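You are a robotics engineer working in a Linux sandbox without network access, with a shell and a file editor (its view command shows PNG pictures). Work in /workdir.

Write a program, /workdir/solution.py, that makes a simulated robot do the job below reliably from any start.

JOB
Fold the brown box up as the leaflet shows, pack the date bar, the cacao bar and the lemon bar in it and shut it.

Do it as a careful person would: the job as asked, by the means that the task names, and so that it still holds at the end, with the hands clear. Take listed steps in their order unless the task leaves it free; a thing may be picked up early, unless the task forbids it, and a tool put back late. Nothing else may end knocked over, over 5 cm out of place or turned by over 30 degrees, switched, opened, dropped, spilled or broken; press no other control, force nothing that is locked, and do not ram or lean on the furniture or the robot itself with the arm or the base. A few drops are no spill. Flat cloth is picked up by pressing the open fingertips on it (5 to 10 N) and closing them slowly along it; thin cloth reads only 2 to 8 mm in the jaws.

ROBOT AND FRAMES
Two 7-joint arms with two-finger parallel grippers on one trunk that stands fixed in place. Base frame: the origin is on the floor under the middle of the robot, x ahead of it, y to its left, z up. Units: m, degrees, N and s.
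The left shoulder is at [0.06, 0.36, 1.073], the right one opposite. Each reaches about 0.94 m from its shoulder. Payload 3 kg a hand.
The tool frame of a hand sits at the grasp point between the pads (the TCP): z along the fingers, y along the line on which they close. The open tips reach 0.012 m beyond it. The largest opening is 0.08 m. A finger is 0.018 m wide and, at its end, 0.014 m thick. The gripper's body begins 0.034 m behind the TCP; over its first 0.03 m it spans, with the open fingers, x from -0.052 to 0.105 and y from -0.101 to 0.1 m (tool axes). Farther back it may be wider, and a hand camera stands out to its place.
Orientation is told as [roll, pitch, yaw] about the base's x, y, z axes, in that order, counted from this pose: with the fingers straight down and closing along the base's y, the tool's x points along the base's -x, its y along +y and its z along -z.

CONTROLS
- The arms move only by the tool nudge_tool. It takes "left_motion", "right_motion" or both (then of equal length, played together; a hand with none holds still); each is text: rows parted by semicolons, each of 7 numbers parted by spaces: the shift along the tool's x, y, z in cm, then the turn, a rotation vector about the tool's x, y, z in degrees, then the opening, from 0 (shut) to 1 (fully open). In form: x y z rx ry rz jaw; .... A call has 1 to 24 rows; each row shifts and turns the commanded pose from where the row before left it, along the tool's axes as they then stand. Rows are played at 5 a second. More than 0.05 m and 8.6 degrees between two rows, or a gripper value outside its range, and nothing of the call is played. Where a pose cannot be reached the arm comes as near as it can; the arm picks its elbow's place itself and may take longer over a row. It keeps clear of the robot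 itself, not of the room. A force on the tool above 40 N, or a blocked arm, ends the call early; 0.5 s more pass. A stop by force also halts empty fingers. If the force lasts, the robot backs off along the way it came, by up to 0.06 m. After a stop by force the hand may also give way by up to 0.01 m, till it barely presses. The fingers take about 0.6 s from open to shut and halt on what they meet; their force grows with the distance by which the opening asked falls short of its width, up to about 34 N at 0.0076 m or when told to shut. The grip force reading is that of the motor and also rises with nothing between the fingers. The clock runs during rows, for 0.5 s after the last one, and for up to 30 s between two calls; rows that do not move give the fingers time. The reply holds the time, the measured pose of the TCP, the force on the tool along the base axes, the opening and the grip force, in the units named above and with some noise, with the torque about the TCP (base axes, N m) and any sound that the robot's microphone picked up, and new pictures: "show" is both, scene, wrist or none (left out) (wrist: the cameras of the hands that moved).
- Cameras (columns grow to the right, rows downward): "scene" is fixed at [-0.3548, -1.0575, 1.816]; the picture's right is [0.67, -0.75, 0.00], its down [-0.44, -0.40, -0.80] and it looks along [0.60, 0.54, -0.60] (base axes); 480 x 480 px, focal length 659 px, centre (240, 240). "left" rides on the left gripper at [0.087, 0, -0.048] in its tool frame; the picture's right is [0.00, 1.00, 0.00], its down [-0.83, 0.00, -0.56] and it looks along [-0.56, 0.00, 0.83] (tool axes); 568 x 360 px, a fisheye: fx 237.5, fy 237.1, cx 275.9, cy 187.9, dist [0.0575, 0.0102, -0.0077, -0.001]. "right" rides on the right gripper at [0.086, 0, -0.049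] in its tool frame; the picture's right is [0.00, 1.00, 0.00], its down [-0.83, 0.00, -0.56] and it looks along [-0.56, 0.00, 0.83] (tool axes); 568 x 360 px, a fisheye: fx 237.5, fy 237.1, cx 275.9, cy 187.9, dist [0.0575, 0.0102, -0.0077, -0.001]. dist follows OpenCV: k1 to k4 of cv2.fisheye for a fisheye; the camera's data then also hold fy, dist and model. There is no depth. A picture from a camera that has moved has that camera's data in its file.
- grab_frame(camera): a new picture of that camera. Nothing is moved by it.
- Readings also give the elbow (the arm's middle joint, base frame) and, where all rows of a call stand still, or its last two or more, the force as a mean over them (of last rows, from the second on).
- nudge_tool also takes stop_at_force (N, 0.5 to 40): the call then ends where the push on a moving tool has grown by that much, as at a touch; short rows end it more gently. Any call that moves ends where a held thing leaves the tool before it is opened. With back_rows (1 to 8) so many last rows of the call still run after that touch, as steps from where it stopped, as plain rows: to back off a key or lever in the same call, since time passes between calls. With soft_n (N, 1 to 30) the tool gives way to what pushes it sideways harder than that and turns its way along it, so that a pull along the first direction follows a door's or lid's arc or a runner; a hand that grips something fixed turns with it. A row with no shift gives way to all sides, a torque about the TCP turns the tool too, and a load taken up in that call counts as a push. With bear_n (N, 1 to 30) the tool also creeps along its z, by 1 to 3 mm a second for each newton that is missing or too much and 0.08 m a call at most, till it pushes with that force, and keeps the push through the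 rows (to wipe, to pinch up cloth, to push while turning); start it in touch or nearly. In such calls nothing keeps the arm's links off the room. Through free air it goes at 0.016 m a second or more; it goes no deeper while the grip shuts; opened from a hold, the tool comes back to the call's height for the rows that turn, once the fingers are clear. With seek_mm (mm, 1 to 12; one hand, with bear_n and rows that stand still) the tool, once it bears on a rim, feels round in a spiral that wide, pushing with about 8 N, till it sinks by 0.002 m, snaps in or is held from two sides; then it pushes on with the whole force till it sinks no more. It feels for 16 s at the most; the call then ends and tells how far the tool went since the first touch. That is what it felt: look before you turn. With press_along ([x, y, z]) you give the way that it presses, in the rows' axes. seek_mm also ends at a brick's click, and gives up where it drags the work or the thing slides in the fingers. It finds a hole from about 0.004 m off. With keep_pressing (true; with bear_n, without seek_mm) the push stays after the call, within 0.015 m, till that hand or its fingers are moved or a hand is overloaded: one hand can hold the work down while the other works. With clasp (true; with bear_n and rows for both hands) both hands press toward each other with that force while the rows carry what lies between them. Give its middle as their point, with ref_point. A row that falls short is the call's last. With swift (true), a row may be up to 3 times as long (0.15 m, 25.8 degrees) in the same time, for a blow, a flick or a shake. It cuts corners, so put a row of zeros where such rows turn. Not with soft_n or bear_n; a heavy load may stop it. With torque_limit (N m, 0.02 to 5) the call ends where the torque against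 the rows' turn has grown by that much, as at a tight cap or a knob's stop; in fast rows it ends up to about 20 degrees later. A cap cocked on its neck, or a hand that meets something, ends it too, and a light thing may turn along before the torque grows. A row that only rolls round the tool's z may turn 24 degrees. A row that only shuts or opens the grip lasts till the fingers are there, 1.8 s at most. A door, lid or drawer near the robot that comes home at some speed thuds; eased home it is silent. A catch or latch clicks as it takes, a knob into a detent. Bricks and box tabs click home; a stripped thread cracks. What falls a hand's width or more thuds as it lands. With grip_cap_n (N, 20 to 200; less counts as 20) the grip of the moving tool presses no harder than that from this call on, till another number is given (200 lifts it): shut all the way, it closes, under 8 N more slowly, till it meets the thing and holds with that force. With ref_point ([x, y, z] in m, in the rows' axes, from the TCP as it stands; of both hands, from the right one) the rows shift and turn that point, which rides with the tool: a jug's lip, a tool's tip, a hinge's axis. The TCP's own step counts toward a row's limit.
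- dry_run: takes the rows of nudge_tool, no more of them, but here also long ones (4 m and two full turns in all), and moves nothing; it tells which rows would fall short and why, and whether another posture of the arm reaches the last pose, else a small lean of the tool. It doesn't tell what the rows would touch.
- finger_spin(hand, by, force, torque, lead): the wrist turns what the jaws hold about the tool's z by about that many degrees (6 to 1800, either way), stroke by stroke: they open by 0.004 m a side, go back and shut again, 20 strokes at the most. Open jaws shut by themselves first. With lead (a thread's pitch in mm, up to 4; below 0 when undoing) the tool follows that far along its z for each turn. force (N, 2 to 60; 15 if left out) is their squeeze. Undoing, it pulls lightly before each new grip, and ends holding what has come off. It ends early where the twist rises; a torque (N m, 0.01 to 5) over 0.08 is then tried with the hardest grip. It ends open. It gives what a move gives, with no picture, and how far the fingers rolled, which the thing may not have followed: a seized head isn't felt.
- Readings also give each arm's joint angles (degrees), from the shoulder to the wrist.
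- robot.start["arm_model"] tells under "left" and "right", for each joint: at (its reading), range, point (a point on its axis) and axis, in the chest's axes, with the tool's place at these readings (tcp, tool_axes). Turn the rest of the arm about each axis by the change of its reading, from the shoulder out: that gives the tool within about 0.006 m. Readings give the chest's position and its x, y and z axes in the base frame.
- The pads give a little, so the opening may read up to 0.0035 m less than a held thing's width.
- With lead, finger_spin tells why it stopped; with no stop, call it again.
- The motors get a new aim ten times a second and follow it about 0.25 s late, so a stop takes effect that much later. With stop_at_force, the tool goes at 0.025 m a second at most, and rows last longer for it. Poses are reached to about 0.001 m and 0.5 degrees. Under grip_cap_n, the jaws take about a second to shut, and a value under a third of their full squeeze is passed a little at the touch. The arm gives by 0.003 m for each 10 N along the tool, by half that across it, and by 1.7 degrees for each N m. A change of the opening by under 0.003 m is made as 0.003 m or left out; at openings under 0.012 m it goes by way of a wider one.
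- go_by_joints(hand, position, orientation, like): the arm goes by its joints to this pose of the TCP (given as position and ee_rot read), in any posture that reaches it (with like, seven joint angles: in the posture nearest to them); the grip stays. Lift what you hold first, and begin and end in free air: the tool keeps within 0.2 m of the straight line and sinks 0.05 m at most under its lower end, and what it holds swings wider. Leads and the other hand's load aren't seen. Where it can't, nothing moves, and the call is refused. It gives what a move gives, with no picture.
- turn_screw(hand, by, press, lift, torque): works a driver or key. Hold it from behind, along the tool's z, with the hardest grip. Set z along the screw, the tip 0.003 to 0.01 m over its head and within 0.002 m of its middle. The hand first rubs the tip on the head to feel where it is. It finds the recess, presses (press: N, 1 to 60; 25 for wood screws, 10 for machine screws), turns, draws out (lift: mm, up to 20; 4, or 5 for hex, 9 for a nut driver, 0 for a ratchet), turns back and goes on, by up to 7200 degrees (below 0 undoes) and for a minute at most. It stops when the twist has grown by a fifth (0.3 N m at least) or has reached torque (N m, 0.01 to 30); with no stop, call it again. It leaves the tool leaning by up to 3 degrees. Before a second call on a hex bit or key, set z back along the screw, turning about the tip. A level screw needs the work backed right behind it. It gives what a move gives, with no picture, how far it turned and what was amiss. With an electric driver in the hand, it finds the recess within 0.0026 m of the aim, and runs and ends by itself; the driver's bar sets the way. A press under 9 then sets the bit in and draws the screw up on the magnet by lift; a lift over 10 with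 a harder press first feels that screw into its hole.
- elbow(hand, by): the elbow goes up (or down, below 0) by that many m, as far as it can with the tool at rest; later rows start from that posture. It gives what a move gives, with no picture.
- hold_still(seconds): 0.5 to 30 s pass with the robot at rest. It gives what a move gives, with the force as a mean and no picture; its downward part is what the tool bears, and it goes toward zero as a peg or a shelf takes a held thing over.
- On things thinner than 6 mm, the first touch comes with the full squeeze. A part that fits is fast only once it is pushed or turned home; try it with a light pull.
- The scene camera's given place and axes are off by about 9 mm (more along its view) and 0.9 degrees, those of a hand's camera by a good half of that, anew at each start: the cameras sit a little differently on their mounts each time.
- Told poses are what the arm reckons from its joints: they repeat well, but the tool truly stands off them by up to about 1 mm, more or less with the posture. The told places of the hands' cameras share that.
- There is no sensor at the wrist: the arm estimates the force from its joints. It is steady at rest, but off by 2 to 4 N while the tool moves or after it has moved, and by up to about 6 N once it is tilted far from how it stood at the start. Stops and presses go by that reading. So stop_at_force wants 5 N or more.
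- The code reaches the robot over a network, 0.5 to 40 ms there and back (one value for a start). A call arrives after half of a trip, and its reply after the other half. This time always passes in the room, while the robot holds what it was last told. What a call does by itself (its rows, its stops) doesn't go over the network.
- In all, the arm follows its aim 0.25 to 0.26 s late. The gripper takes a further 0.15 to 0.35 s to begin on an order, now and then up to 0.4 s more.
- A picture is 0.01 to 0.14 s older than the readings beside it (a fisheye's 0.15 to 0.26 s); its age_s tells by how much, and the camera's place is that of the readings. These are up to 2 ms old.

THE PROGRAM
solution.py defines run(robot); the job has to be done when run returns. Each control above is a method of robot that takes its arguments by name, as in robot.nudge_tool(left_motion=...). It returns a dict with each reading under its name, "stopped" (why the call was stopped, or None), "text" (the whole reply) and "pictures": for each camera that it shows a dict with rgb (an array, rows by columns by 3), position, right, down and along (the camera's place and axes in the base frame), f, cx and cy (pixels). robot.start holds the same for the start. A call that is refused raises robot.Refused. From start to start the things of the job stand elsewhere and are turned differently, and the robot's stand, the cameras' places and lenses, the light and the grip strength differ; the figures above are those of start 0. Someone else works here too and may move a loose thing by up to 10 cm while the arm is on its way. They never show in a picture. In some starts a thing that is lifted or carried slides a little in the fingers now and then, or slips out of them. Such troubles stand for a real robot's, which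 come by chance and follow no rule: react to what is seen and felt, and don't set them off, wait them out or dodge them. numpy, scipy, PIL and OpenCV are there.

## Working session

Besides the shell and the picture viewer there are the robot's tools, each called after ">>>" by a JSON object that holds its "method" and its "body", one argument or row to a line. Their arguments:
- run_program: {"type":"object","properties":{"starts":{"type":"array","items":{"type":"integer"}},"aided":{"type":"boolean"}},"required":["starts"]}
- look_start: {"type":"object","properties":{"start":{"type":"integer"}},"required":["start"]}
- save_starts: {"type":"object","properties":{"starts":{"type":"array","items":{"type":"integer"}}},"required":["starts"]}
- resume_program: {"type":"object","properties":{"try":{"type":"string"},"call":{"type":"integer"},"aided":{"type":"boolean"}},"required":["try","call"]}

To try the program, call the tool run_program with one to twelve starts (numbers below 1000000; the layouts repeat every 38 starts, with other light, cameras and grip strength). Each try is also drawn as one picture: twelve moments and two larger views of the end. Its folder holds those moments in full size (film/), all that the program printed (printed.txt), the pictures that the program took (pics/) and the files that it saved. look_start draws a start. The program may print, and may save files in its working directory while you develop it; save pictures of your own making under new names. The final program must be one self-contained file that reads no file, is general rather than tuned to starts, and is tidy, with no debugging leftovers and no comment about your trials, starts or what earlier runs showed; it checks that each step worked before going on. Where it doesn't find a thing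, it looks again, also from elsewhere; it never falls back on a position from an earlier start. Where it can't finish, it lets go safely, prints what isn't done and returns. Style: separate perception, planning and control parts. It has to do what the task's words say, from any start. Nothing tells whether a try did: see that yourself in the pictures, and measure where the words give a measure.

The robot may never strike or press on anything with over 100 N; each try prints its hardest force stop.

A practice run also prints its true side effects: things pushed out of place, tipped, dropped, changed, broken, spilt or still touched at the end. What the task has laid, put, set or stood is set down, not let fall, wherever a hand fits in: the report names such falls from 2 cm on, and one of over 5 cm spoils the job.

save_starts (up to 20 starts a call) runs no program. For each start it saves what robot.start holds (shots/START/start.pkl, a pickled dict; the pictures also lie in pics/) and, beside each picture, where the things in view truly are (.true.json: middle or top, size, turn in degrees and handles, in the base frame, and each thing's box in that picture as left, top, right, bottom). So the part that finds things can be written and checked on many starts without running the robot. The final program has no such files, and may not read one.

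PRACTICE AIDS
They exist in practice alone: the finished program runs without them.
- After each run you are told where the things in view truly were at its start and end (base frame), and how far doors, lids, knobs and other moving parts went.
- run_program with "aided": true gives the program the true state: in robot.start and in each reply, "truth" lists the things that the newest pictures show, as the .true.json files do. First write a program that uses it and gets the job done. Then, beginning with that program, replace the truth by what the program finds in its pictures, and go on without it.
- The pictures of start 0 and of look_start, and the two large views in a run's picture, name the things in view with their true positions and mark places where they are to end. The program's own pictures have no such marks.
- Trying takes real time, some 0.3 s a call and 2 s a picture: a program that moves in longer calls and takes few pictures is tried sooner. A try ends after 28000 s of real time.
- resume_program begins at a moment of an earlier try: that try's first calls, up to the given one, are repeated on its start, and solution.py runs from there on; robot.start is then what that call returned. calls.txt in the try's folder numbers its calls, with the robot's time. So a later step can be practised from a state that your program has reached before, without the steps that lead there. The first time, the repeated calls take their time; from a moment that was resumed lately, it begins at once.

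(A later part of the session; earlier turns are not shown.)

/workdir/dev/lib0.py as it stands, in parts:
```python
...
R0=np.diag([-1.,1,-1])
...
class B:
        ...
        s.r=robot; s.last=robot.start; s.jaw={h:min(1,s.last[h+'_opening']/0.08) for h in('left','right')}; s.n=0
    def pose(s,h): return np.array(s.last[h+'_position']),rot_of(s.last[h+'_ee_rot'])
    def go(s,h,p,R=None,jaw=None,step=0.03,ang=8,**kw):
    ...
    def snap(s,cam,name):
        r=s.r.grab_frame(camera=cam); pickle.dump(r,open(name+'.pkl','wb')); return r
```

View /workdir/dev/v/a.png

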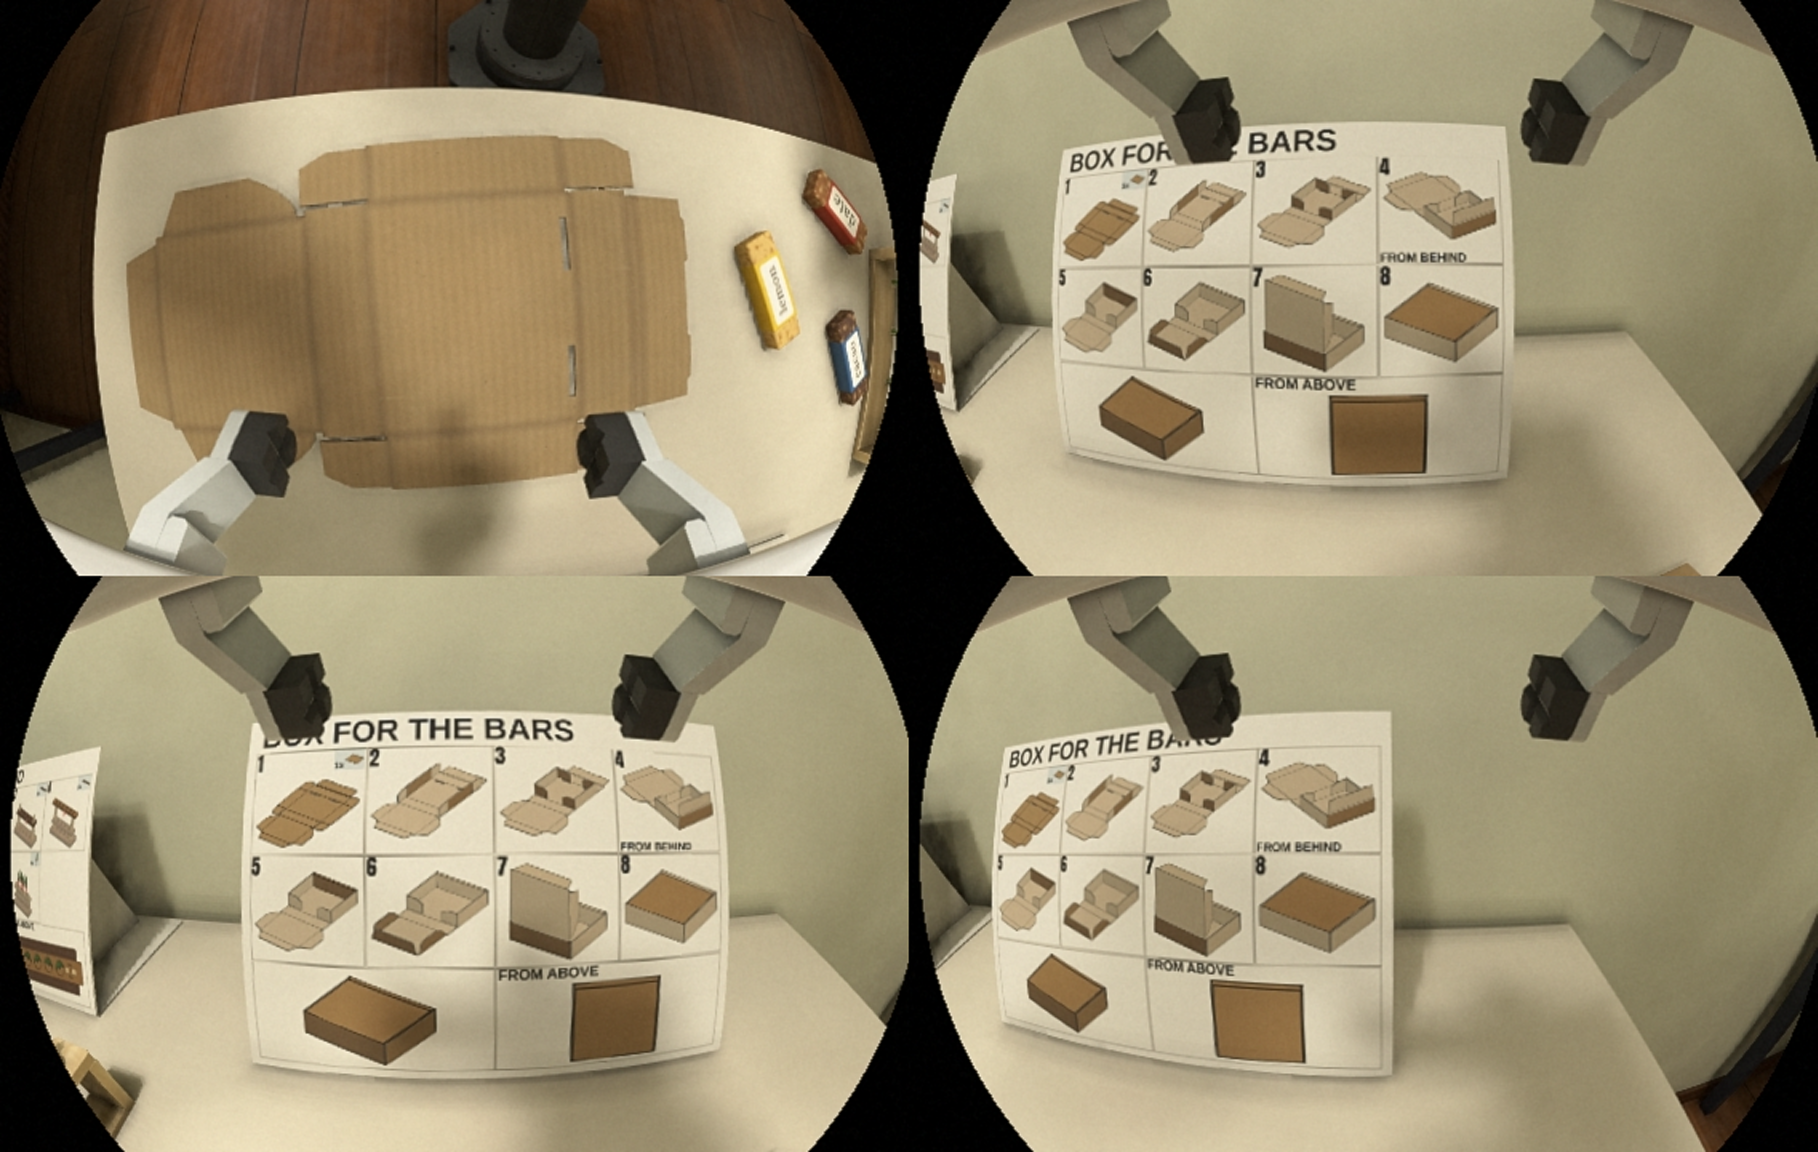

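```bash
cd /workdir; cat dev/lib0.py > solution.py; cat >> solution.py <<'E'
def run(robot):
    b=B(robot)
    def camto(h,cp,look,down):
        look=np.array(look,float);look/=np.linalg.norm(look)
        d=np.array(down,float); d-=look*(d@look); d/=np.linalg.norm(d)
        C=np.c_[np.cross(d,look),d,look]
        Ct=np.array([[0,1,0],[-.8277,0,-.5613],[-.5613,0,.8277]]).T
        R=C@Ct.T
        return b.go(h,np.array(cp)-R@np.array([.087,0,-.048]),R)
    i=0
    for y in (-0.45,-0.32,-0.18,-0.08):
        for x in (0.62,0.72):
            camto('right',[x,y,0.87],[0,0,-1],[1,0,0]); robot.hold_still(seconds=0.5); b.snap('right','top%d'%i); i+=1
    camto('right',[0.72,-0.1,1.0],[0,0,-1],[1,0,0])
    for i,(y,z) in enumerate([(-0.2,1.0),(-0.08,1.0),(-0.3,1.0)]):
        r=camto('right',[0.86,y,0.98],[1,0,-0.45],[0,0,1]);robot.hold_still(seconds=0.5); b.snap('right','leaf%d'%i)
    # look at the left hand
    b.go('right',[0.55,-0.25,1.0],R0)
    b.go('left',[0.6,0.05,1.0],R0,jaw=0)
    camto('right',[0.6,-0.13,1.0],[0,1,0],[0,0,1]);robot.hold_still(seconds=0.5); b.snap('right','hand0'); b.snap('left','lefthand0'); pickle.dump(b.last,open('st0.pkl','wb'))
    b.go('left',[0.6,0.05,1.0],Rot.from_euler('z',-90,degrees=True).as_matrix()@R0,jaw=0);robot.hold_still(seconds=0.5); b.snap('right','hand1'); pickle.dump(b.last,open('st1.pkl','wb'))
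    b.go('left',[0.6,0.05,1.0],jaw=0.5);robot.hold_still(seconds=1.5); b.snap('right','hand2'); pickle.dump(b.last,open('st2.pkl','wb'))
    b.snap('scene','sc')
E
```

```text
(no output)
```

>>> {"method": "run_program", "body": {
  "starts": [26],
  "aided": true
}}

```text
start 26: the program ran to its end; ended at 48 s after 47 calls; force stops 1, the hardest at 49 N; side effects: none; picture: runs/004_start26/film.png
truly, at the start (base frame, m): brown box middle [0.698, -0.225, 0.741], turned -176.0 degrees; date bar middle [0.605, 0.133, 0.749], turned 147.0 degrees; brown box inside top [0.698, -0.227, 0.743], turned -176.0 degrees; cacao bar middle [0.747, 0.153, 0.749], turned 119.0 degrees; lemon bar middle [0.68, 0.022, 0.749], turned 116.0 degrees; pothos cutting middle [0.669, 0.235, 0.824], turned -20.0 degrees; pothos cutting middle [0.723, 0.235, 0.824], turned 20.0 degrees; glass tube middle [0.669, 0.325, 0.813], turned -90.0 degrees; pothos cutting middle [0.777, 0.235, 0.824], turned -5.0 degrees; glass tube middle [0.723, 0.325, 0.813], turned -90.0 degrees; brown box right back ear middle [0.601, -0.324, 0.741], turned to 0.0 degrees (shut 90.0, open 0.0); brown box right lid wing middle [0.617, -0.415, 0.741], turned to 0.0 degrees (shut 90.0, open 0.0); cutting holder middle [0.75, 0.235, 0.777], turned -90.0 degrees; brown box right side middle [0.595, -0.232, 0.741], turned to 0.0 degrees (shut 90.0, open 0.0); brown box back wall middle [0.704, -0.318, 0.741], turned to -0.0 degrees (shut 90.0, open 0.0); glass tube middle [0.777, 0.325, 0.813], turned -90.0 degrees
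truly, at the end (base frame, m): brown box middle [0.698, -0.225, 0.741], turned -176.0 degrees; date bar middle [0.605, 0.133, 0.749], turned 147.0 degrees; brown box inside top [0.698, -0.227, 0.743], turned -176.0 degrees; cacao bar middle [0.747, 0.153, 0.749], turned 119.0 degrees; lemon bar middle [0.68, 0.022, 0.749], turned 116.0 degrees; pothos cutting middle [0.669, 0.235, 0.824], turned -20.0 degrees; pothos cutting middle [0.723, 0.235, 0.824], turned 20.0 degrees; brown box inner wall middle [0.688, -0.083, 0.741], turned to 0.0 degrees (shut 90.0, open 0.0); pothos cutting middle [0.777, 0.235, 0.824], turned -5.0 degrees; brown box wall top middle [0.69, -0.107, 0.741], turned to -0.0 degrees (shut 90.0, open 0.0); brown box right front ear middle [0.588, -0.137, 0.741], turned to -0.0 degrees (shut 90.0, open 0.0); cutting holder middle [0.75, 0.235, 0.777], turned -90.0 degrees; brown box front wall middle [0.691, -0.132, 0.741], turned to -0.0 degrees (shut 90.0, open 0.0); glass tube middle [0.669, 0.325, 0.813], turned -90.0 degrees; pothos cutting middle [0.831, 0.235, 0.824], turned 10.0 degrees; glass tube middle [0.723, 0.325, 0.813], turned -90.0 degrees
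truly, parts that move: brown box right back ear turns from 90 (shut) to 0 (open) degrees: 0 at the start, 0 to 0 on the way, 0 at the end; brown box right lid wing turns from 90 (shut) to 0 (open) degrees: 0 at the start, 0 to 0 on the way, 0 at the end; brown box right side turns from 90 (shut) to 0 (open) degrees: 0 at the start, 0 to 0 on the way, 0 at the end; brown box back wall turns from 90 (shut) to 0 (open) degrees: -0 at the start, -0 to -0 on the way, -0 at the end; brown box lid flap turns from 90 (shut) to 0 (open) degrees: 0 at the start, 0 to 0 on the way, 0 at the end; brown box lid turns from 90 (shut) to 0 (open) degrees: 0 at the start, 0 to 0 on the way, 0 at the end; brown box left lid wing turns from 90 (shut) to 0 (open) degrees: 0 at the start, 0 to 0 on the way, 0 at the end; brown box left back ear turns from 90 (shut) to 0 (open) degrees: 0 at the start, 0 to 0 on the way, 0 at the end
STOP stopped in row 7 (right hand): the force on the tool passed its limit at 49 N (the readings are from after the stop) (hand on the other arm); the commanded pose is now the measured one
```

```bash
cd /workdir; cat > dev/cam.py <<'E'
import numpy as np,cv2,pickle
def proj(c,P):
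    P=np.asarray(P,float); d=P-c['position']; x,y,z=d@c['right'],d@c['down'],d@c['along']
    if c.get('model')=='fisheye':
        r=np.hypot(x,y)+1e-12; th=np.arctan2(r,z); k=c['dist']; t2=th*th
        td=th*(1+t2*(k[0]+t2*(k[1]+t2*(k[2]+t2*k[3]))))
        return np.stack([c['cx']+c['f']*td*x/r,c['cy']+c['fy']*td*y/r],-1)
    return np.stack([c['cx']+c['f']*x/z,c['cy']+c['f']*y/z],-1)
def plane(c,o,u,v,ur,vr,res):
    U,V=np.meshgrid(np.arange(ur[0],ur[1],res),np.arange(vr[0],vr[1],res))
    P=np.array(o)+U[...,None]*np.array(u)+V[...,None]*np.array(v)
    m=proj(c,P).astype(np.float32)
    return cv2.remap(c['rgb'][...,::-1].copy(),m[...,0],m[...,1],cv2.INTER_CUBIC)
def grid(im,ur,vr,res,step=0.01,col=(255,255,0)):
    im=im.copy(); o=im.copy()
    for u in np.arange(np.ceil(ur[0]/step)*step,ur[1],step):
        x=int(round((u-ur[0])/res)); cv2.line(o,(x,0),(x,im.shape[0]),col,1); cv2.putText(im,'%d'%round(u*1000),(x+1,12),0,0.38,(0,0,255),1)
    for v in np.arange(np.ceil(vr[0]/step)*step,vr[1],step):
        y=int(round((v-vr[0])/res)); cv2.line(o,(0,y),(im.shape[1],y),col,1); cv2.putText(im,'%d'%round(v*1000),(1,y-1),0,0.38,(0,0,255),1)
    return cv2.addWeighted(im,0.75,o,0.25,0)
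def load(f,cam='right'): return pickle.load(open(f,'rb'))['pictures'][cam]
E
python3 - <<'E'
import sys; sys.path.insert(0,'dev')
from cam import *
d='runs/004_start26/'
ims=[load(d+n+'.pkl')['rgb'][::-1,::-1,::-1] for n in['leaf1','leaf2','hand0','hand1','hand2']]+[load(d+'lefthand0.pkl','left')['rgb'][...,::-1]]
cv2.imwrite('dev/v/a.png',cv2.resize(np.vstack([np.hstack(ims[0:2]),np.hstack(ims[2:4]),np.hstack(ims[4:6])]),None,fx=1.6,fy=1.6,interpolation=cv2.INTER_CUBIC))
E
```

```text
(no output)
```

View /workdir/dev/v/a.png

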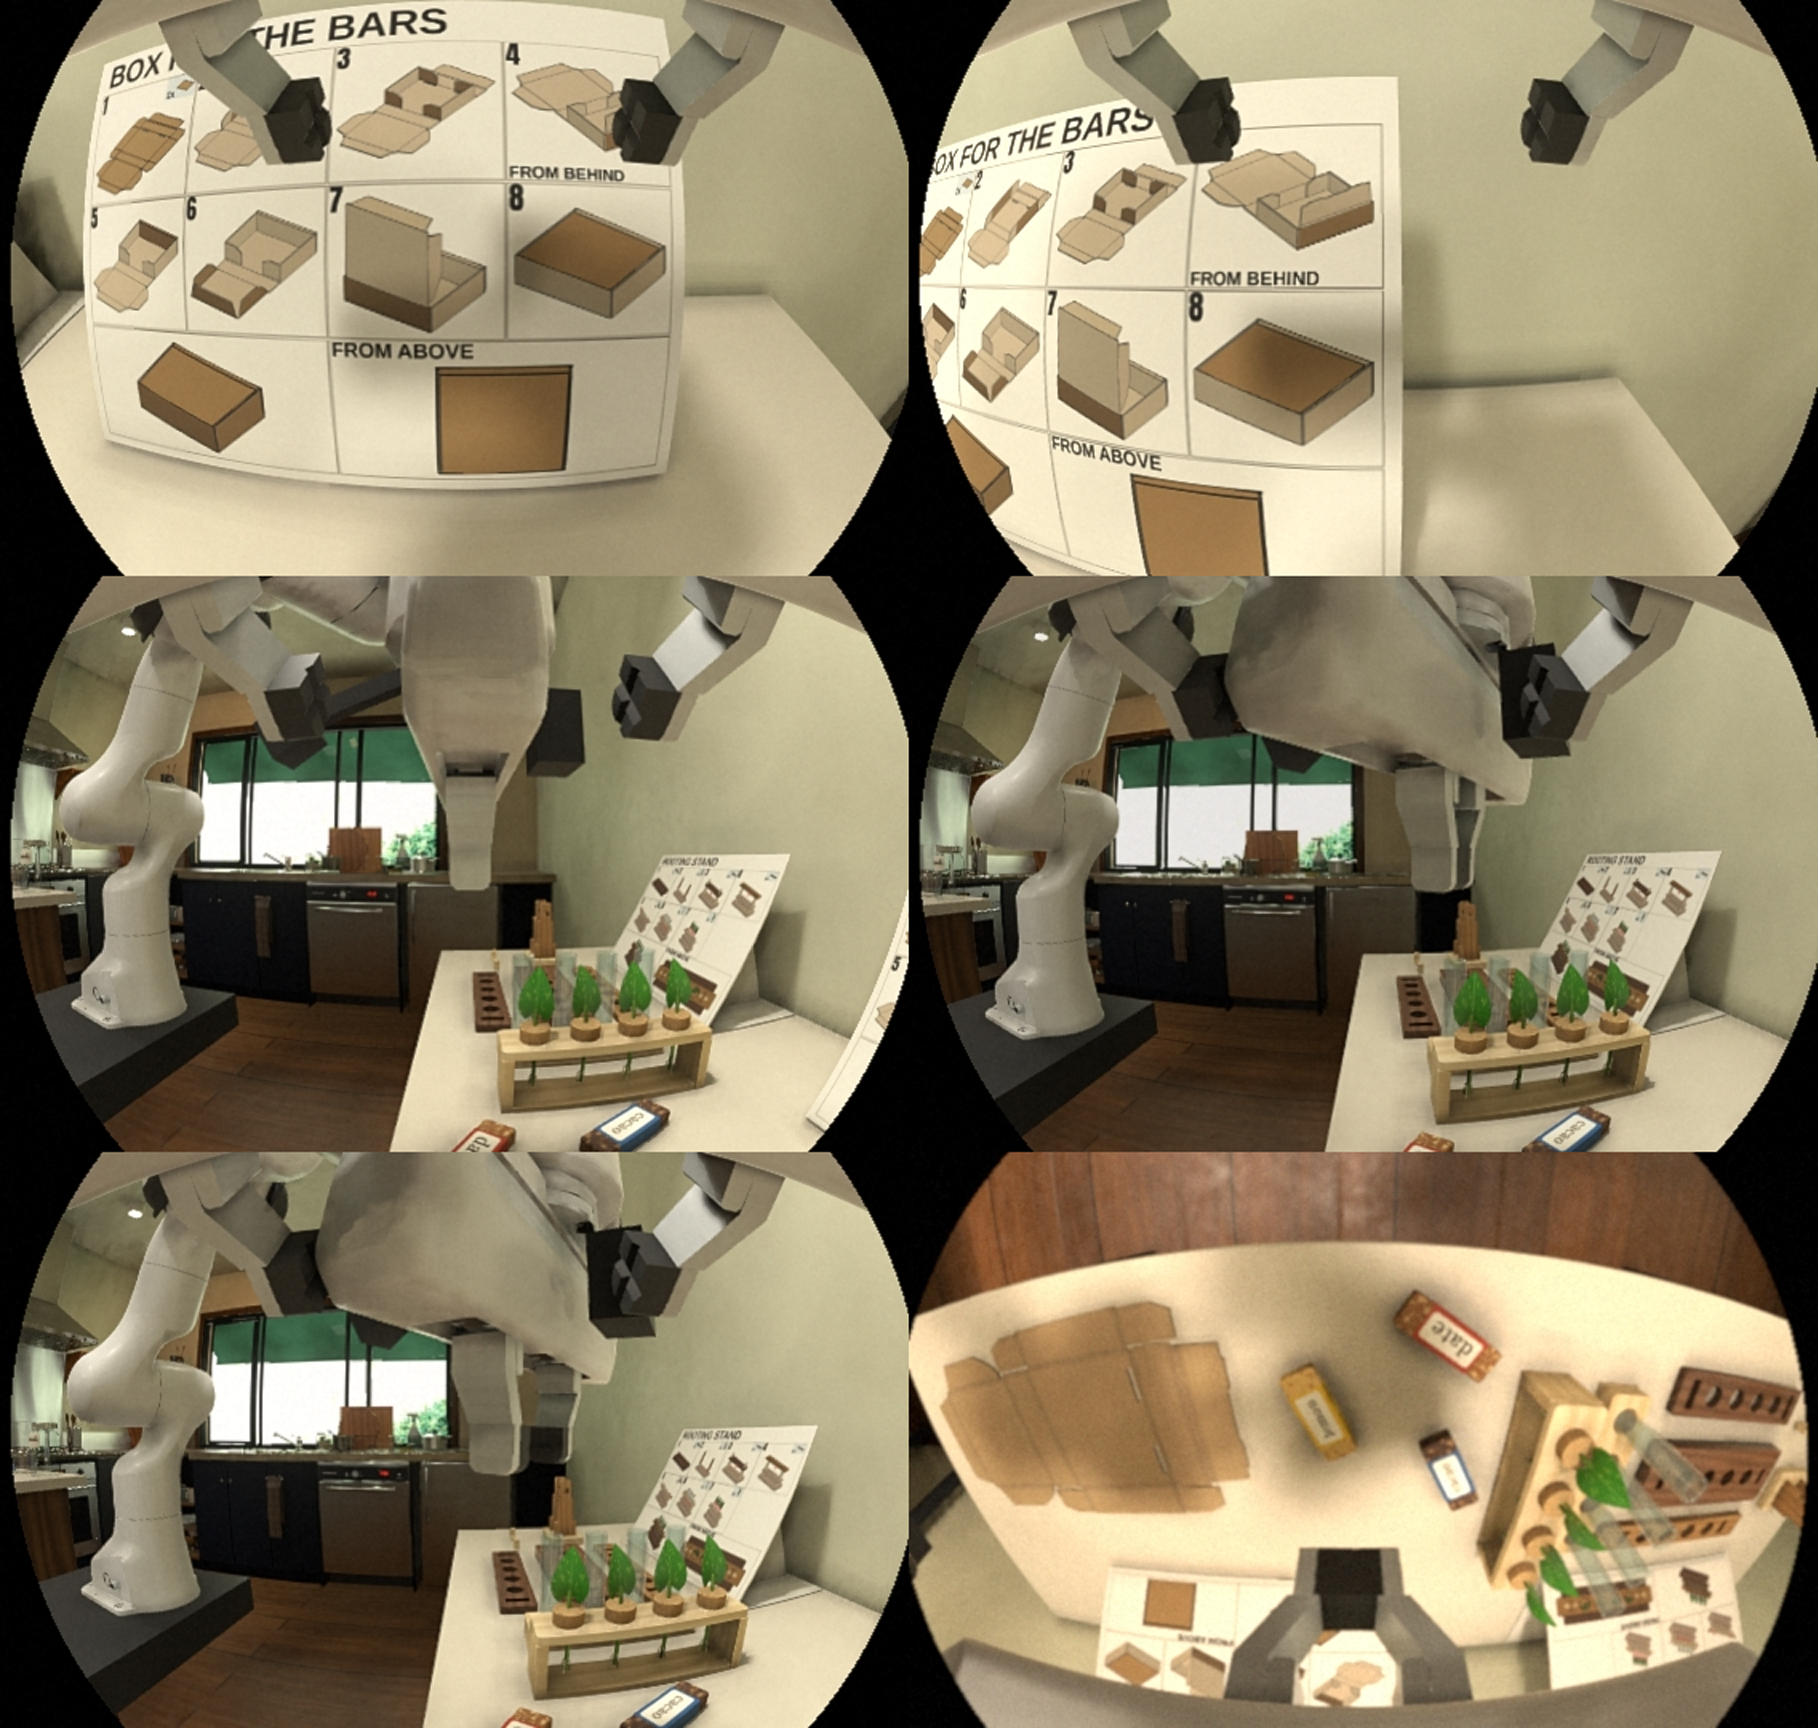

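```bash
cd /workdir; python3 - <<'E'
import sys; sys.path.insert(0,'dev')
from cam import *
d='runs/004_start26/'
y=np.radians(-176); ex=np.array([np.cos(y),np.sin(y),0]); ey=np.array([-np.sin(y),np.cos(y),0]); o=np.array([0.698,-0.225,0.743])
res=0.00025
ims=[]
for n,ur in (('top4',(-0.18,0.0)),('top2',(0.03,0.2)),('top0',(0.16,0.3))):
    c=load(d+n+'.pkl'); vr=(-0.0,0.135)
    ims.append(grid(plane(c,o,ey,ex,ur,vr,res),ur,vr,res))
row1=np.hstack(ims); ims=[]
for n,ur in (('top5',(-0.18,0.0)),('top3',(0.03,0.2)),('top1',(0.16,0.3))):
    c=load(d+n+'.pkl'); vr=(-0.135,0.0)
    ims.append(grid(plane(c,o,ey,ex,ur,vr,res),ur,vr,res))
cv2.imwrite('dev/v/a.png',np.vstack([np.hstack(ims),row1]))
E
```

```text
(no output)
```

View /workdir/dev/v/a.png

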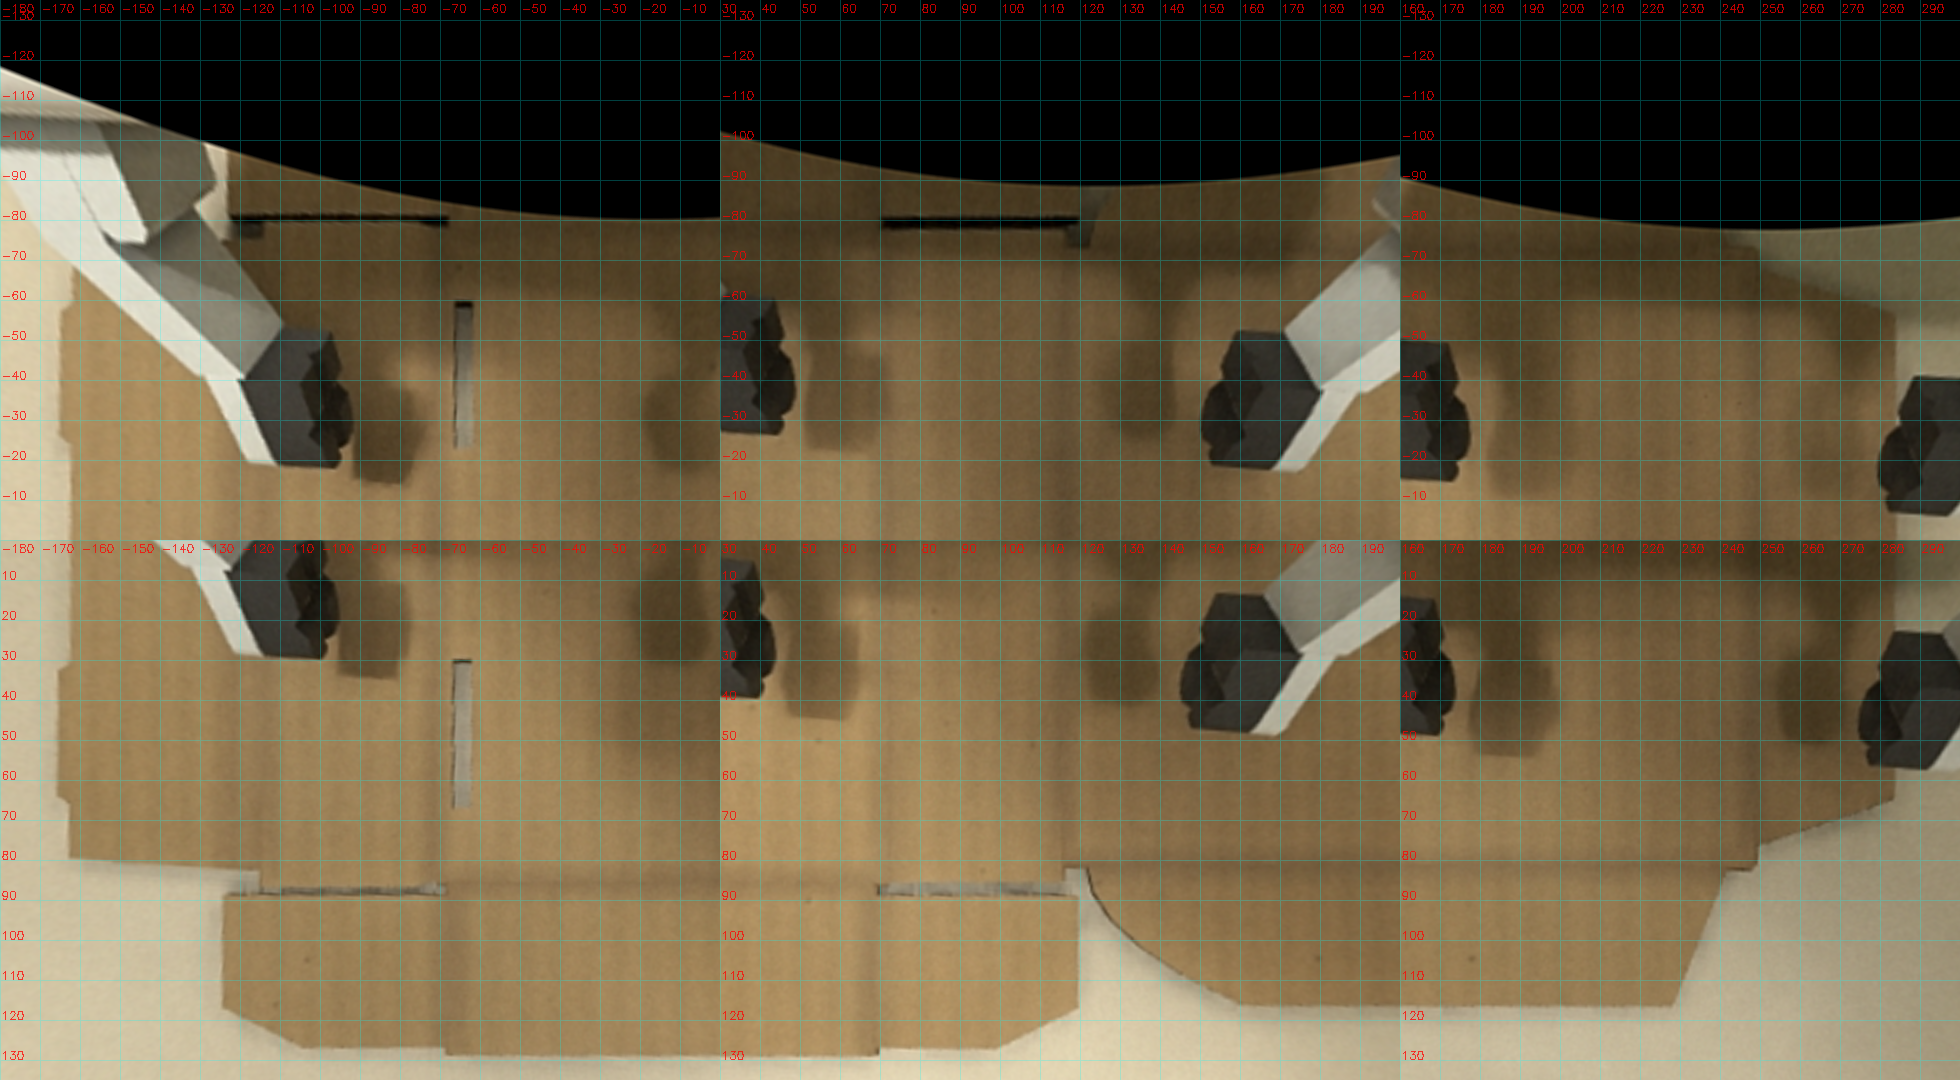

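```bash
cd /workdir; cat > dev/lib1.py <<'E'
import numpy as np, pickle
from scipy.spatial.transform import Rotation as Rot
np.set_printoptions(precision=4,suppress=True,linewidth=160)
R0=np.diag([-1.,1,-1])
H=('left','right')
def rot_of(r): return Rot.from_euler('xyz',r,degrees=True).as_matrix()@R0
def rot(ax,deg): return Rot.from_rotvec(np.array({'x':[1,0,0],'y':[0,1,0],'z':[0,0,1]}[ax] if isinstance(ax,str) else ax,float)*np.radians(deg)).as_matrix()
def frame(z,x):
    z=np.array(z,float); z/=np.linalg.norm(z); x=np.array(x,float); x=x-z*(x@z); x/=np.linalg.norm(x)
    return np.c_[x,np.cross(z,x),z]
class B:
    def __init__(s,robot):
        s.r=robot; s.last=robot.start; s.jaw={h:min(1,s.last[h+'_opening']/0.08) for h in H}; s.n=0
        s.cmd={h:s.pose(h) for h in H}
    def pose(s,h): return np.array(s.last[h+'_position']),rot_of(s.last[h+'_ee_rot'])
    def F(s,h): return np.array(s.last[h+'_contact_force'])
    def play(s,step=0.03,ang=8,kw={},**paths):
        # paths: hand -> list of (p,R,jaw) of equal length
        cur={h:(*s.cmd[h],s.jaw[h]) for h in paths}; seq={h:[] for h in paths}
        for k in range(len(next(iter(paths.values())))):
            n=1;tg={}
            for h in paths:
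                w=list(paths[h][k])+[None]*3; w=[cur[h][i] if w[i] is None else w[i] for i in range(3)]; w[0]=np.array(w[0],float)
                rv=Rot.from_matrix(cur[h][1].T@w[1]).as_rotvec(); tg[h]=(w,rv)
                n=max(n,int(np.ceil(np.linalg.norm(w[0]-cur[h][0])/step-1e-6)),int(np.ceil(np.degrees(np.linalg.norm(rv))/ang-1e-6)))
            for h in paths:
                w,rv=tg[h]
                for i in range(1,n+1): seq[h].append((cur[h][0]+(w[0]-cur[h][0])*i/n,cur[h][1]@Rot.from_rotvec(rv*i/n).as_matrix(),w[2]))
                cur[h]=tuple(w)
        N=len(next(iter(seq.values())))
        for i in range(0,N,24):
            a={}
            for h in paths:
                p,R=s.cmd[h]; rows=[]
                for q,Q,j in seq[h][i:i+24]:
                    rows.append(' '.join('%.4f'%v for v in [*(R.T@(q-p)*100),*Rot.from_matrix(R.T@Q).as_rotvec(degrees=True),j])); p,R=q,Q; s.jaw[h]=j
                a[h+'_motion']=';'.join(rows); s.cmd[h]=(p,R)
            s.last=s.r.nudge_tool(**a,**kw)
            head=s.last['text'].split('t: ')[0].strip()
            if head: print('  >',head[:400])
            if 'commanded pose is now' in s.last['text']:
                for h in paths: s.cmd[h]=s.pose(h)
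            if s.last['stopped']: break
        return s.last
    def go(s,h,p=None,R=None,jaw=None,step=0.03,ang=8,**kw):
        return s.play(step,ang,kw,**{h:[(p,R,jaw)]})
    def snap(s,cam,name=None):
        r=s.r.grab_frame(camera=cam)
        if name: pickle.dump(r,open(name+'.pkl','wb'))
        return r
    def angles(s,cams=('scene','left','right'),tag=''):
        T={}
        for c in cams:
            for t in s.snap(c).get('truth',[]): T[t['name']]=t
        b=T.get('brown box',{})
        print(tag,'| box',b.get('centre'),b.get('yaw'),b.get('tilt'),{n[10:]:t['now'] for n,t in T.items() if 'now' in t})
        return T
    def rep(s,tag=''):
        print(tag,'t',s.last['t'],*[f"{h[0]}: err {(s.pose(h)[0]-s.cmd[h][0])*1000} F {s.F(h)}" for h in H])
def boxframe(truth):
    b=[t for t in truth if t['name']=='brown box'][0]
    return np.array([*b['centre'][:2],0.74]),rot('z',b['yaw'])
E
cat dev/lib1.py > solution.py; cat >> solution.py <<'E'
def run(robot):
    b=B(robot); o,Rb=boxframe(robot.start['truth'])
    W=lambda x,y,z:o+Rb@np.array([x,y,z])/1000
    # left holds the base, leaning to the front(-y)
    t=np.radians(30)
    RL=Rb@frame([0,np.sin(t),-np.cos(t)],[0,1,0])
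    RL=Rb@frame([0,np.sin(t),-np.cos(t)],[0,1,0])
    tipL=np.array([-0.009,0,0.012])
    RR=Rb@frame([0,0,-1],[1,0,0])
    b.go('right',W(145,30,120),RR,0)
    r=robot.dry_run(left_motion='0 0 0 0 0 90 0');print(r['text'])
    RL=Rb@frame([0,np.sin(t),-np.cos(t)],[0,-1,0])@rot('z',0)
    RL=Rb@frame([0.,0,-1],[1,0,0])
    RL=Rb@rot('x',30)@frame([0.,0,-1],[1,0,0])
    tipL=np.array([0,-0.014,0.012])
    if (RL@tipL)[2]>(RL@(tipL*[1,-1,1]))[2]: tipL=tipL*[1,-1,1]
    b.go('left',W(-30,-50,150)-RL@tipL,RL,0)
    b.go('left',W(-30,-50,20)-RL@tipL,RL,0);b.rep('above')
    r=b.go('left',W(-30,-50,-5)-RL@tipL,RL,0,step=0.002,stop_at_force=6);b.rep('touch');print(r['text'])
    print('tipL z',(b.pose('left')[0]+RL@tipL)[2])
    b.go('right',W(145,30,25),RR,0)
    r=b.go('right',W(145,30,5),RR,0,step=0.002,stop_at_force=6);b.rep('touch');print('tipR z',b.pose('right')[0][2]-0.012)
    b.angles()
E
```

```text
(no output)
```

>>> {"method": "run_program", "body": {
  "starts": [26],
  "aided": true
}}

```text
start 26: the program ran to its end; ended at 12 s after 10 calls; force stops 1, the hardest at 40 N; side effects: none; picture: runs/005_start26/film.png
truly, at the start (base frame, m): brown box middle [0.698, -0.225, 0.741], turned -176.0 degrees; date bar middle [0.605, 0.133, 0.749], turned 147.0 degrees; brown box inside top [0.698, -0.227, 0.743], turned -176.0 degrees; cacao bar middle [0.747, 0.153, 0.749], turned 119.0 degrees; lemon bar middle [0.68, 0.022, 0.749], turned 116.0 degrees; pothos cutting middle [0.669, 0.235, 0.824], turned -20.0 degrees; pothos cutting middle [0.723, 0.235, 0.824], turned 20.0 degrees; glass tube middle [0.669, 0.325, 0.813], turned -90.0 degrees; pothos cutting middle [0.777, 0.235, 0.824], turned -5.0 degrees; glass tube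 middle [0.723, 0.325, 0.813], turned -90.0 degrees; brown box right back ear middle [0.601, -0.324, 0.741], turned to 0.0 degrees (shut 90.0, open 0.0); brown box right lid wing middle [0.617, -0.415, 0.741], turned to 0.0 degrees (shut 90.0, open 0.0); cutting holder middle [0.75, 0.235, 0.777], turned -90.0 degrees; brown box right side middle [0.595, -0.232, 0.741], turned to 0.0 degrees (shut 90.0, open 0.0); brown box back wall middle [0.704, -0.318, 0.741], turned to -0.0 degrees (shut 90.0, open 0.0); glass tube middle [0.777, 0.325, 0.813], turned -90.0 degrees
truly, at the end (base frame, m): brown box middle [0.698, -0.225, 0.741], turned -176.0 degrees; brown box inside top [0.698, -0.227, 0.743], turned -176.0 degrees; cacao bar middle [0.747, 0.153, 0.749], turned 119.0 degrees; lemon bar middle [0.68, 0.022, 0.749], turned 116.0 degrees; brown box right side middle [0.595, -0.232, 0.741], turned to 0.0 degrees (shut 90.0, open 0.0); brown box front wall middle [0.691, -0.132, 0.741], turned to -0.0 degrees (shut 90.0, open 0.0); brown box right back ear middle [0.601, -0.324, 0.741], turned to 0.0 degrees (shut 90.0, open 0.0); brown box wall top middle [0.69, -0.107, 0.741], turned to -0.0 degrees (shut 90.0, open 0.0); brown box left side middle [0.801, -0.218, 0.741], turned to 0.0 degrees (shut 90.0, open 0.0); brown box left front ear middle [0.794, -0.123, 0.741], turned to -0.0 degrees (shut 90.0, open 0.0); brown box inner wall middle [0.688, -0.083, 0.741], turned to 0.0 degrees (shut 90.0, open 0.0); brown box right front ear middle [0.588, -0.137, 0.741], turned to -0.0 degrees (shut 90.0, open 0.0); brown box back wall middle [0.704, -0.318, 0.741], turned to -0.0 degrees (shut 90.0, open 0.0); brown box left back ear middle [0.806, -0.311, 0.741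], turned to 0.0 degrees (shut 90.0, open 0.0); brown box right lid wing middle [0.617, -0.415, 0.741], turned to 0.0 degrees (shut 90.0, open 0.0); brown box lid middle [0.71, -0.406, 0.741], turned to 0.0 degrees (shut 90.0, open 0.0)
truly, parts that move: brown box right back ear turns from 90 (shut) to 0 (open) degrees: 0 at the start, 0 to 0 on the way, 0 at the end; brown box right lid wing turns from 90 (shut) to 0 (open) degrees: 0 at the start, 0 to 0 on the way, 0 at the end; brown box right side turns from 90 (shut) to 0 (open) degrees: 0 at the start, 0 to 0 on the way, 0 at the end; brown box back wall turns from 90 (shut) to 0 (open) degrees: -0 at the start, -0 to -0 on the way, -0 at the end; brown box right front ear turns from 90 (shut) to 0 (open) degrees: -0 at the start, -0 to -0 on the way, -0 at the end; brown box front wall turns from 90 (shut) to 0 (open) degrees: -0 at the start, -0 to -0 on the way, -0 at the end; brown box wall top turns from 90 (shut) to 0 (open) degrees: -0 at the start, -0 to -0 on the way, -0 at the end; brown box lid turns from 90 (shut) to 0 (open) degrees: 0 at the start, 0 to 0 on the way, 0 at the end
every row is in reach
above t 6.8 l: err [0.8337 0.4385 1.7077] F [-0.4  0.6 -0.7] r: err [-0.2459  0.1416  0.    ] F [ 0.7  0.4 -0.4]
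touch t 8.9 l: err [-1.4663  2.0385 11.9077] F [-0.4  2.   0.2] r: err [-0.2459  0.0416 -0.1   ] F [ 0.7  0.3 -0.4]
t: 8.9
left_position: [0.7234, -0.1771, 0.7643]
left_ee_rot: [-30.0, -0.1, 4.0]
left_contact_force: [-0.4, 2.0, 0.2]
left_wrist_torque: [-0.16, -0.26, -0.04]
left_opening: 0.0
left_grip_force: 18.3
left_joint angles: [30.1, 89.6, 21.2, 24.4, 5.4, 49.7, 28.2]
left_elbow: [0.3189, 0.1751, 0.9979]
left hand out of reach, approached as far as the arm can: row 8 (row 8: the arm is stretched; short by 0.003 m and 0.0 degrees)
right_position: [0.5552, -0.265, 0.8599]
right_ee_rot: [0.0, 0.0, 3.9]
right_contact_force: [0.7, 0.3, -0.4]
right_wrist_torque: [-0.01, 0.09, 0.05]
right_opening: 0.0
right_grip_force: 17.9
right_joint angles: [6.6, 13.8, 4.0, 136.7, -2.0, 29.6, 8.4]
right_elbow: [0.2138, -0.3361, 1.36]
left joints allow a turn about the tool's z of: [240.0, -90.0]
chest position: [0.0002, -0.0002, 1.073]
chest axes: [[1.0, 0.0, 0.0], [0.0, 1.0, 0.0], [0.0, 0.0, 1.0]]
tipL z 0.7469076951545868
touch t 12.3 l: err [-1.3663  2.0385 12.0077] F [-0.6  2.  -0.1] r: err [0. 0. 0.] F [ 0.5 -1.4  1.8]
tipR z 0.7404999999999999
 | box [0.698, -0.225, 0.741] -176.0 0 {'right side': 0.0, 'front wall': -0.0, 'right back ear': 0.0, 'wall top': -0.0, 'left side': 0.0, 'left front ear': -0.0, 'inner wall': 0.0, 'right front ear': -0.0, 'back wall': -0.0, 'left back ear': 0.0, 'right lid wing': 0.0, 'lid': 0.0}
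```

```bash
cd /workdir; python3 - <<'E'
s=open('dev/lib1.py').read()
s=s.replace("""            head=s.last['text'].split('t: ')[0].strip()
            if head: print('  >',head[:400])
""","""            for ln in s.last['text'].split('\\n'):
                if not ln.startswith(('t:','left_','right_','chest','left joints','right joints')): print('  >',ln[:300])
""")
open('dev/lib1.py','w').write(s)
E
cat dev/lib1.py > solution.py; cat >> solution.py <<'E'
def run(robot):
    b=B(robot); o,Rb=boxframe(robot.start['truth'])
    W=lambda x,y,z:o+Rb@np.array([x,y,z])/1000
    RR=Rb@frame([0,0,-1],[1,0,0])@rot('z',0)
    RL=Rb@rot('x',35)@frame([0.,0,-1],[1,0,0])
    tipL=np.array([0,-0.014,0.012])
    if (RL@tipL)[2]>(RL@(tipL*[1,-1,1]))[2]: tipL=tipL*[1,-1,1]
    b.go('right',W(145,45,150),RR,0)
    b.go('left',W(-20,-50,150)-RL@tipL,RL,0)
    b.go('left',W(-20,-50,10)-RL@tipL,RL,0);b.rep('above')
    for z in (6,5,4,3,2,1,0.5,0):
        b.go('left',W(-20,-50,z)-RL@tipL); b.rep('z %g'%z); print('   tipL z',(b.pose('left')[0]+RL@tipL)[2])
        if b.F('left')[2]>10: break
    b.go('right',W(140,45,20),RR,0)
    b.go('right',W(140,45,13.5),RR,0); b.rep()
    for x in (137,136,135,134,133,132):
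        b.go('right',W(x,45,13.5)); b.rep('x %g'%x)
        if abs(b.F('right')[0])>4: break
    b.angles(tag='pre')
    r=x-81.5-9
    for a in (5,10,20,30,45):
        t=np.radians(a)
        b.go('right',W(81.5+9+r*np.cos(t),45,13.5+r*np.sin(t)),step=0.002); b.rep('a %g'%a)
        b.angles(('right',))
E
```

```text
(no output)
```

>>> {"method": "run_program", "body": {
  "starts": [1],
  "aided": true
}}

```text
start 1: the program ran to its end; ended at 23 s after 29 calls; force stops 0; side effects: bar box inner is still touched; picture: runs/006_start1/film.png
truly, at the start (base frame, m): brown box middle [0.642, -0.163, 0.741], turned 176.0 degrees; date bar middle [0.613, 0.154, 0.749], turned 143.0 degrees; brown box inside top [0.642, -0.164, 0.743], turned 176.0 degrees; cacao bar middle [0.695, 0.129, 0.749], turned 174.0 degrees; lemon bar middle [0.808, 0.141, 0.749], turned -93.0 degrees; brown box right side middle [0.539, -0.156, 0.741], turned to 0.0 degrees (shut 90.0, open 0.0); pothos cutting middle [0.669, 0.285, 0.824], turned -20.0 degrees; brown box right front ear middle [0.546, -0.061, 0.741], turned to -0.0 degrees (shut 90.0, open 0.0); brown box right back ear middle [0.533, -0.248, 0.741], turned to 0.0 degrees (shut 90.0, open 0.0); pothos cutting middle [0.723, 0.285, 0.824], turned 20.0 degrees; brown box front wall middle [0.648, -0.07, 0.741], turned to -0.0 degrees (shut 90.0, open 0.0); brown box back wall middle [0.636, -0.256, 0.741], turned to -0.0 degrees (shut 90.0, open 0.0); brown box wall top middle [0.65, -0.045, 0.741], turned to -0.0 degrees (shut 90.0, open 0.0); glass tube middle [0.669, 0.375, 0.813], turned -90.0 degrees; brown box inner wall middle [0.652, -0.02, 0.741], turned to 0.0 degrees (shut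 90.0, open 0.0); brown box right lid wing middle [0.537, -0.34, 0.741], turned to 0.0 degrees (shut 90.0, open 0.0)
truly, at the end (base frame, m): brown box middle [0.643, -0.162, 0.742], turned 176.0 degrees; date bar middle [0.613, 0.154, 0.749], turned 143.0 degrees; brown box inside top [0.643, -0.164, 0.743], turned 176.0 degrees; cacao bar middle [0.695, 0.129, 0.749], turned 174.0 degrees; lemon bar middle [0.808, 0.141, 0.749], turned -93.0 degrees; brown box front wall middle [0.649, -0.069, 0.742], turned to -0.1 degrees (shut 90.0, open 0.0); brown box right side middle [0.54, -0.156, 0.742], turned to 0.7 degrees (shut 90.0, open 0.0); brown box right back ear middle [0.534, -0.248, 0.742], turned to 0.0 degrees (shut 90.0, open 0.0); brown box wall top middle [0.651, -0.044, 0.741], turned to -0.2 degrees (shut 90.0, open 0.0); brown box left side middle [0.746, -0.169, 0.742], turned to -0.0 degrees (shut 90.0, open 0.0); brown box left front ear middle [0.752, -0.074, 0.742], turned to -0.0 degrees (shut 90.0, open 0.0); brown box inner wall middle [0.652, -0.02, 0.741], turned to 0.2 degrees (shut 90.0, open 0.0); brown box right front ear middle [0.546, -0.061, 0.742], turned to -0.0 degrees (shut 90.0, open 0.0); brown box back wall middle [0.637, -0.255, 0.742], turned to -0.0 degrees (shut 90.0, open 0.0); brown box right lid wing middle [0.538, -0.34, 0.742], turned to -0.0 degrees (shut 90.0, open 0.0); brown box left back ear middle [0.74, -0.261, 0.742], turned to 0.0 degrees (shut 90.0, open 0.0)
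truly, parts that move: brown box right side turns from 90 (shut) to 0 (open) degrees: 0 at the start, 0 to 0.7 on the way, 0.7 at the end; brown box right front ear turns from 90 (shut) to 0 (open) degrees: -0 at the start, -0 to -0 on the way, -0 at the end; brown box right back ear turns from 90 (shut) to 0 (open) degrees: 0 at the start, 0 to 0 on the way, 0 at the end; brown box front wall turns from 90 (shut) to 0 (open) degrees: -0 at the start, -0.1 to -0 on the way, -0.1 at the end; brown box back wall turns from 90 (shut) to 0 (open) degrees: -0 at the start, -0 to -0 on the way, -0 at the end; brown box wall top turns from 90 (shut) to 0 (open) degrees: -0 at the start, -0.2 to -0 on the way, -0.2 at the end; brown box inner wall turns from 90 (shut) to 0 (open) degrees: 0 at the start, 0 to 0.2 on the way, 0.2 at the end; brown box right lid wing turns from 90 (shut) to 0 (open) degrees: 0 at the start, 0 to 0 on the way, -0 at the end
.6401] F [-0.7 -1.2 11. ] r: err [ 0.1126 -0.157  -0.1   ] F [-0.3  0.   0.1]
x 133 t 15.5 l: err [ 0.4807 -0.009   5.6401] F [-0.6 -1.5 11.5] r: err [-0.5849  0.1128  0.6   ] F [-1.   1.1  0.1]
x 132 t 16.2 l: err [ 0.5807 -0.009   5.6401] F [-0.5 -1.4 11.5] r: err [-0.7825 -0.2175  0.7   ] F [-2.4  0.8 -0.5]
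pre | box [0.643, -0.163, 0.742] 176.0 0 {'right side': -0.0, 'front wall': -0.1, 'right back ear': 0.0, 'wall top': -0.2, 'left side': 0.0, 'left front ear': -0.0, 'inner wall': 0.2, 'right front ear': -0.0, 'back wall': 0.0, 'right lid wing': -0.0, 'left back ear': 0.0}
a 5 t 17.2 l: err [0.6807 0.191  5.6401] F [-0.2 -1.4 11.3] r: err [-0.44    0.0935 -0.017 ] F [ 0.2  1.2 -0.4]
 | box [0.643, -0.162, 0.742] 176.0 0 {'right side': 0.7, 'front wall': -0.1, 'right back ear': 0.0, 'wall top': -0.2, 'left side': 0.0, 'left front ear': -0.0, 'inner wall': 0.2, 'right front ear': -0.0, 'back wall': -0.0, 'right lid wing': -0.0, 'left back ear': 0.0}
a 10 t 18.2 l: err [0.6807 0.191  5.6401] F [-0.2 -1.6 11.1] r: err [-0.3114  0.0265 -0.0064] F [-0.4  0.1  1.6]
 | box [0.643, -0.162, 0.742] 176.0 0 {'right side': 0.7, 'front wall': -0.1, 'right back ear': 0.0, 'wall top': -0.2, 'left side': 0.0, 'left front ear': -0.0, 'inner wall': 0.2, 'right front ear': -0.0, 'back wall': -0.0, 'right lid wing': -0.0, 'left back ear': 0.0}
a 20 t 19.5 l: err [0.6807 0.191  5.6401] F [-0.5 -1.4 11.4] r: err [-0.4792 -0.3429 -0.0938] F [-2.3 -1.2  0.6]
 | box [0.643, -0.162, 0.742] 176.0 0 {'front wall': -0.1, 'right side': 0.7, 'right back ear': 0.0, 'wall top': -0.2, 'left side': 0.0, 'left front ear': -0.0, 'inner wall': 0.2, 'right front ear': -0.0, 'back wall': -0.0, 'right lid wing': -0.0, 'left back ear': 0.0}
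a 30 t 20.9 l: err [0.6807 0.191  5.6401] F [-0.5 -1.1 11.1] r: err [-0.1289  0.1704 -0.15  ] F [-0.8 -1.5  0.5]
 | box [0.643, -0.162, 0.742] 176.0 0 {'front wall': -0.1, 'right side': 0.7, 'right back ear': 0.0, 'wall top': -0.2, 'left side': 0.0, 'left front ear': -0.0, 'inner wall': 0.2, 'right front ear': -0.0, 'back wall': -0.0, 'right lid wing': -0.0, 'left back ear': 0.0}
a 45 t 22.6 l: err [0.6807 0.191  5.6401] F [-0.8 -0.7 11.5] r: err [ 0.192  -0.1696 -0.2449] F [-0.4 -0.6  0.3]
 | box [0.643, -0.162, 0.742] 176.0 0 {'front wall': -0.1, 'right side': 0.7, 'right back ear': 0.0, 'wall top': -0.2, 'left side': -0.0, 'left front ear': -0.0, 'inner wall': 0.2, 'right front ear': -0.0, 'back wall': -0.0, 'right lid wing': -0.0, 'left back ear': 0.0}
```

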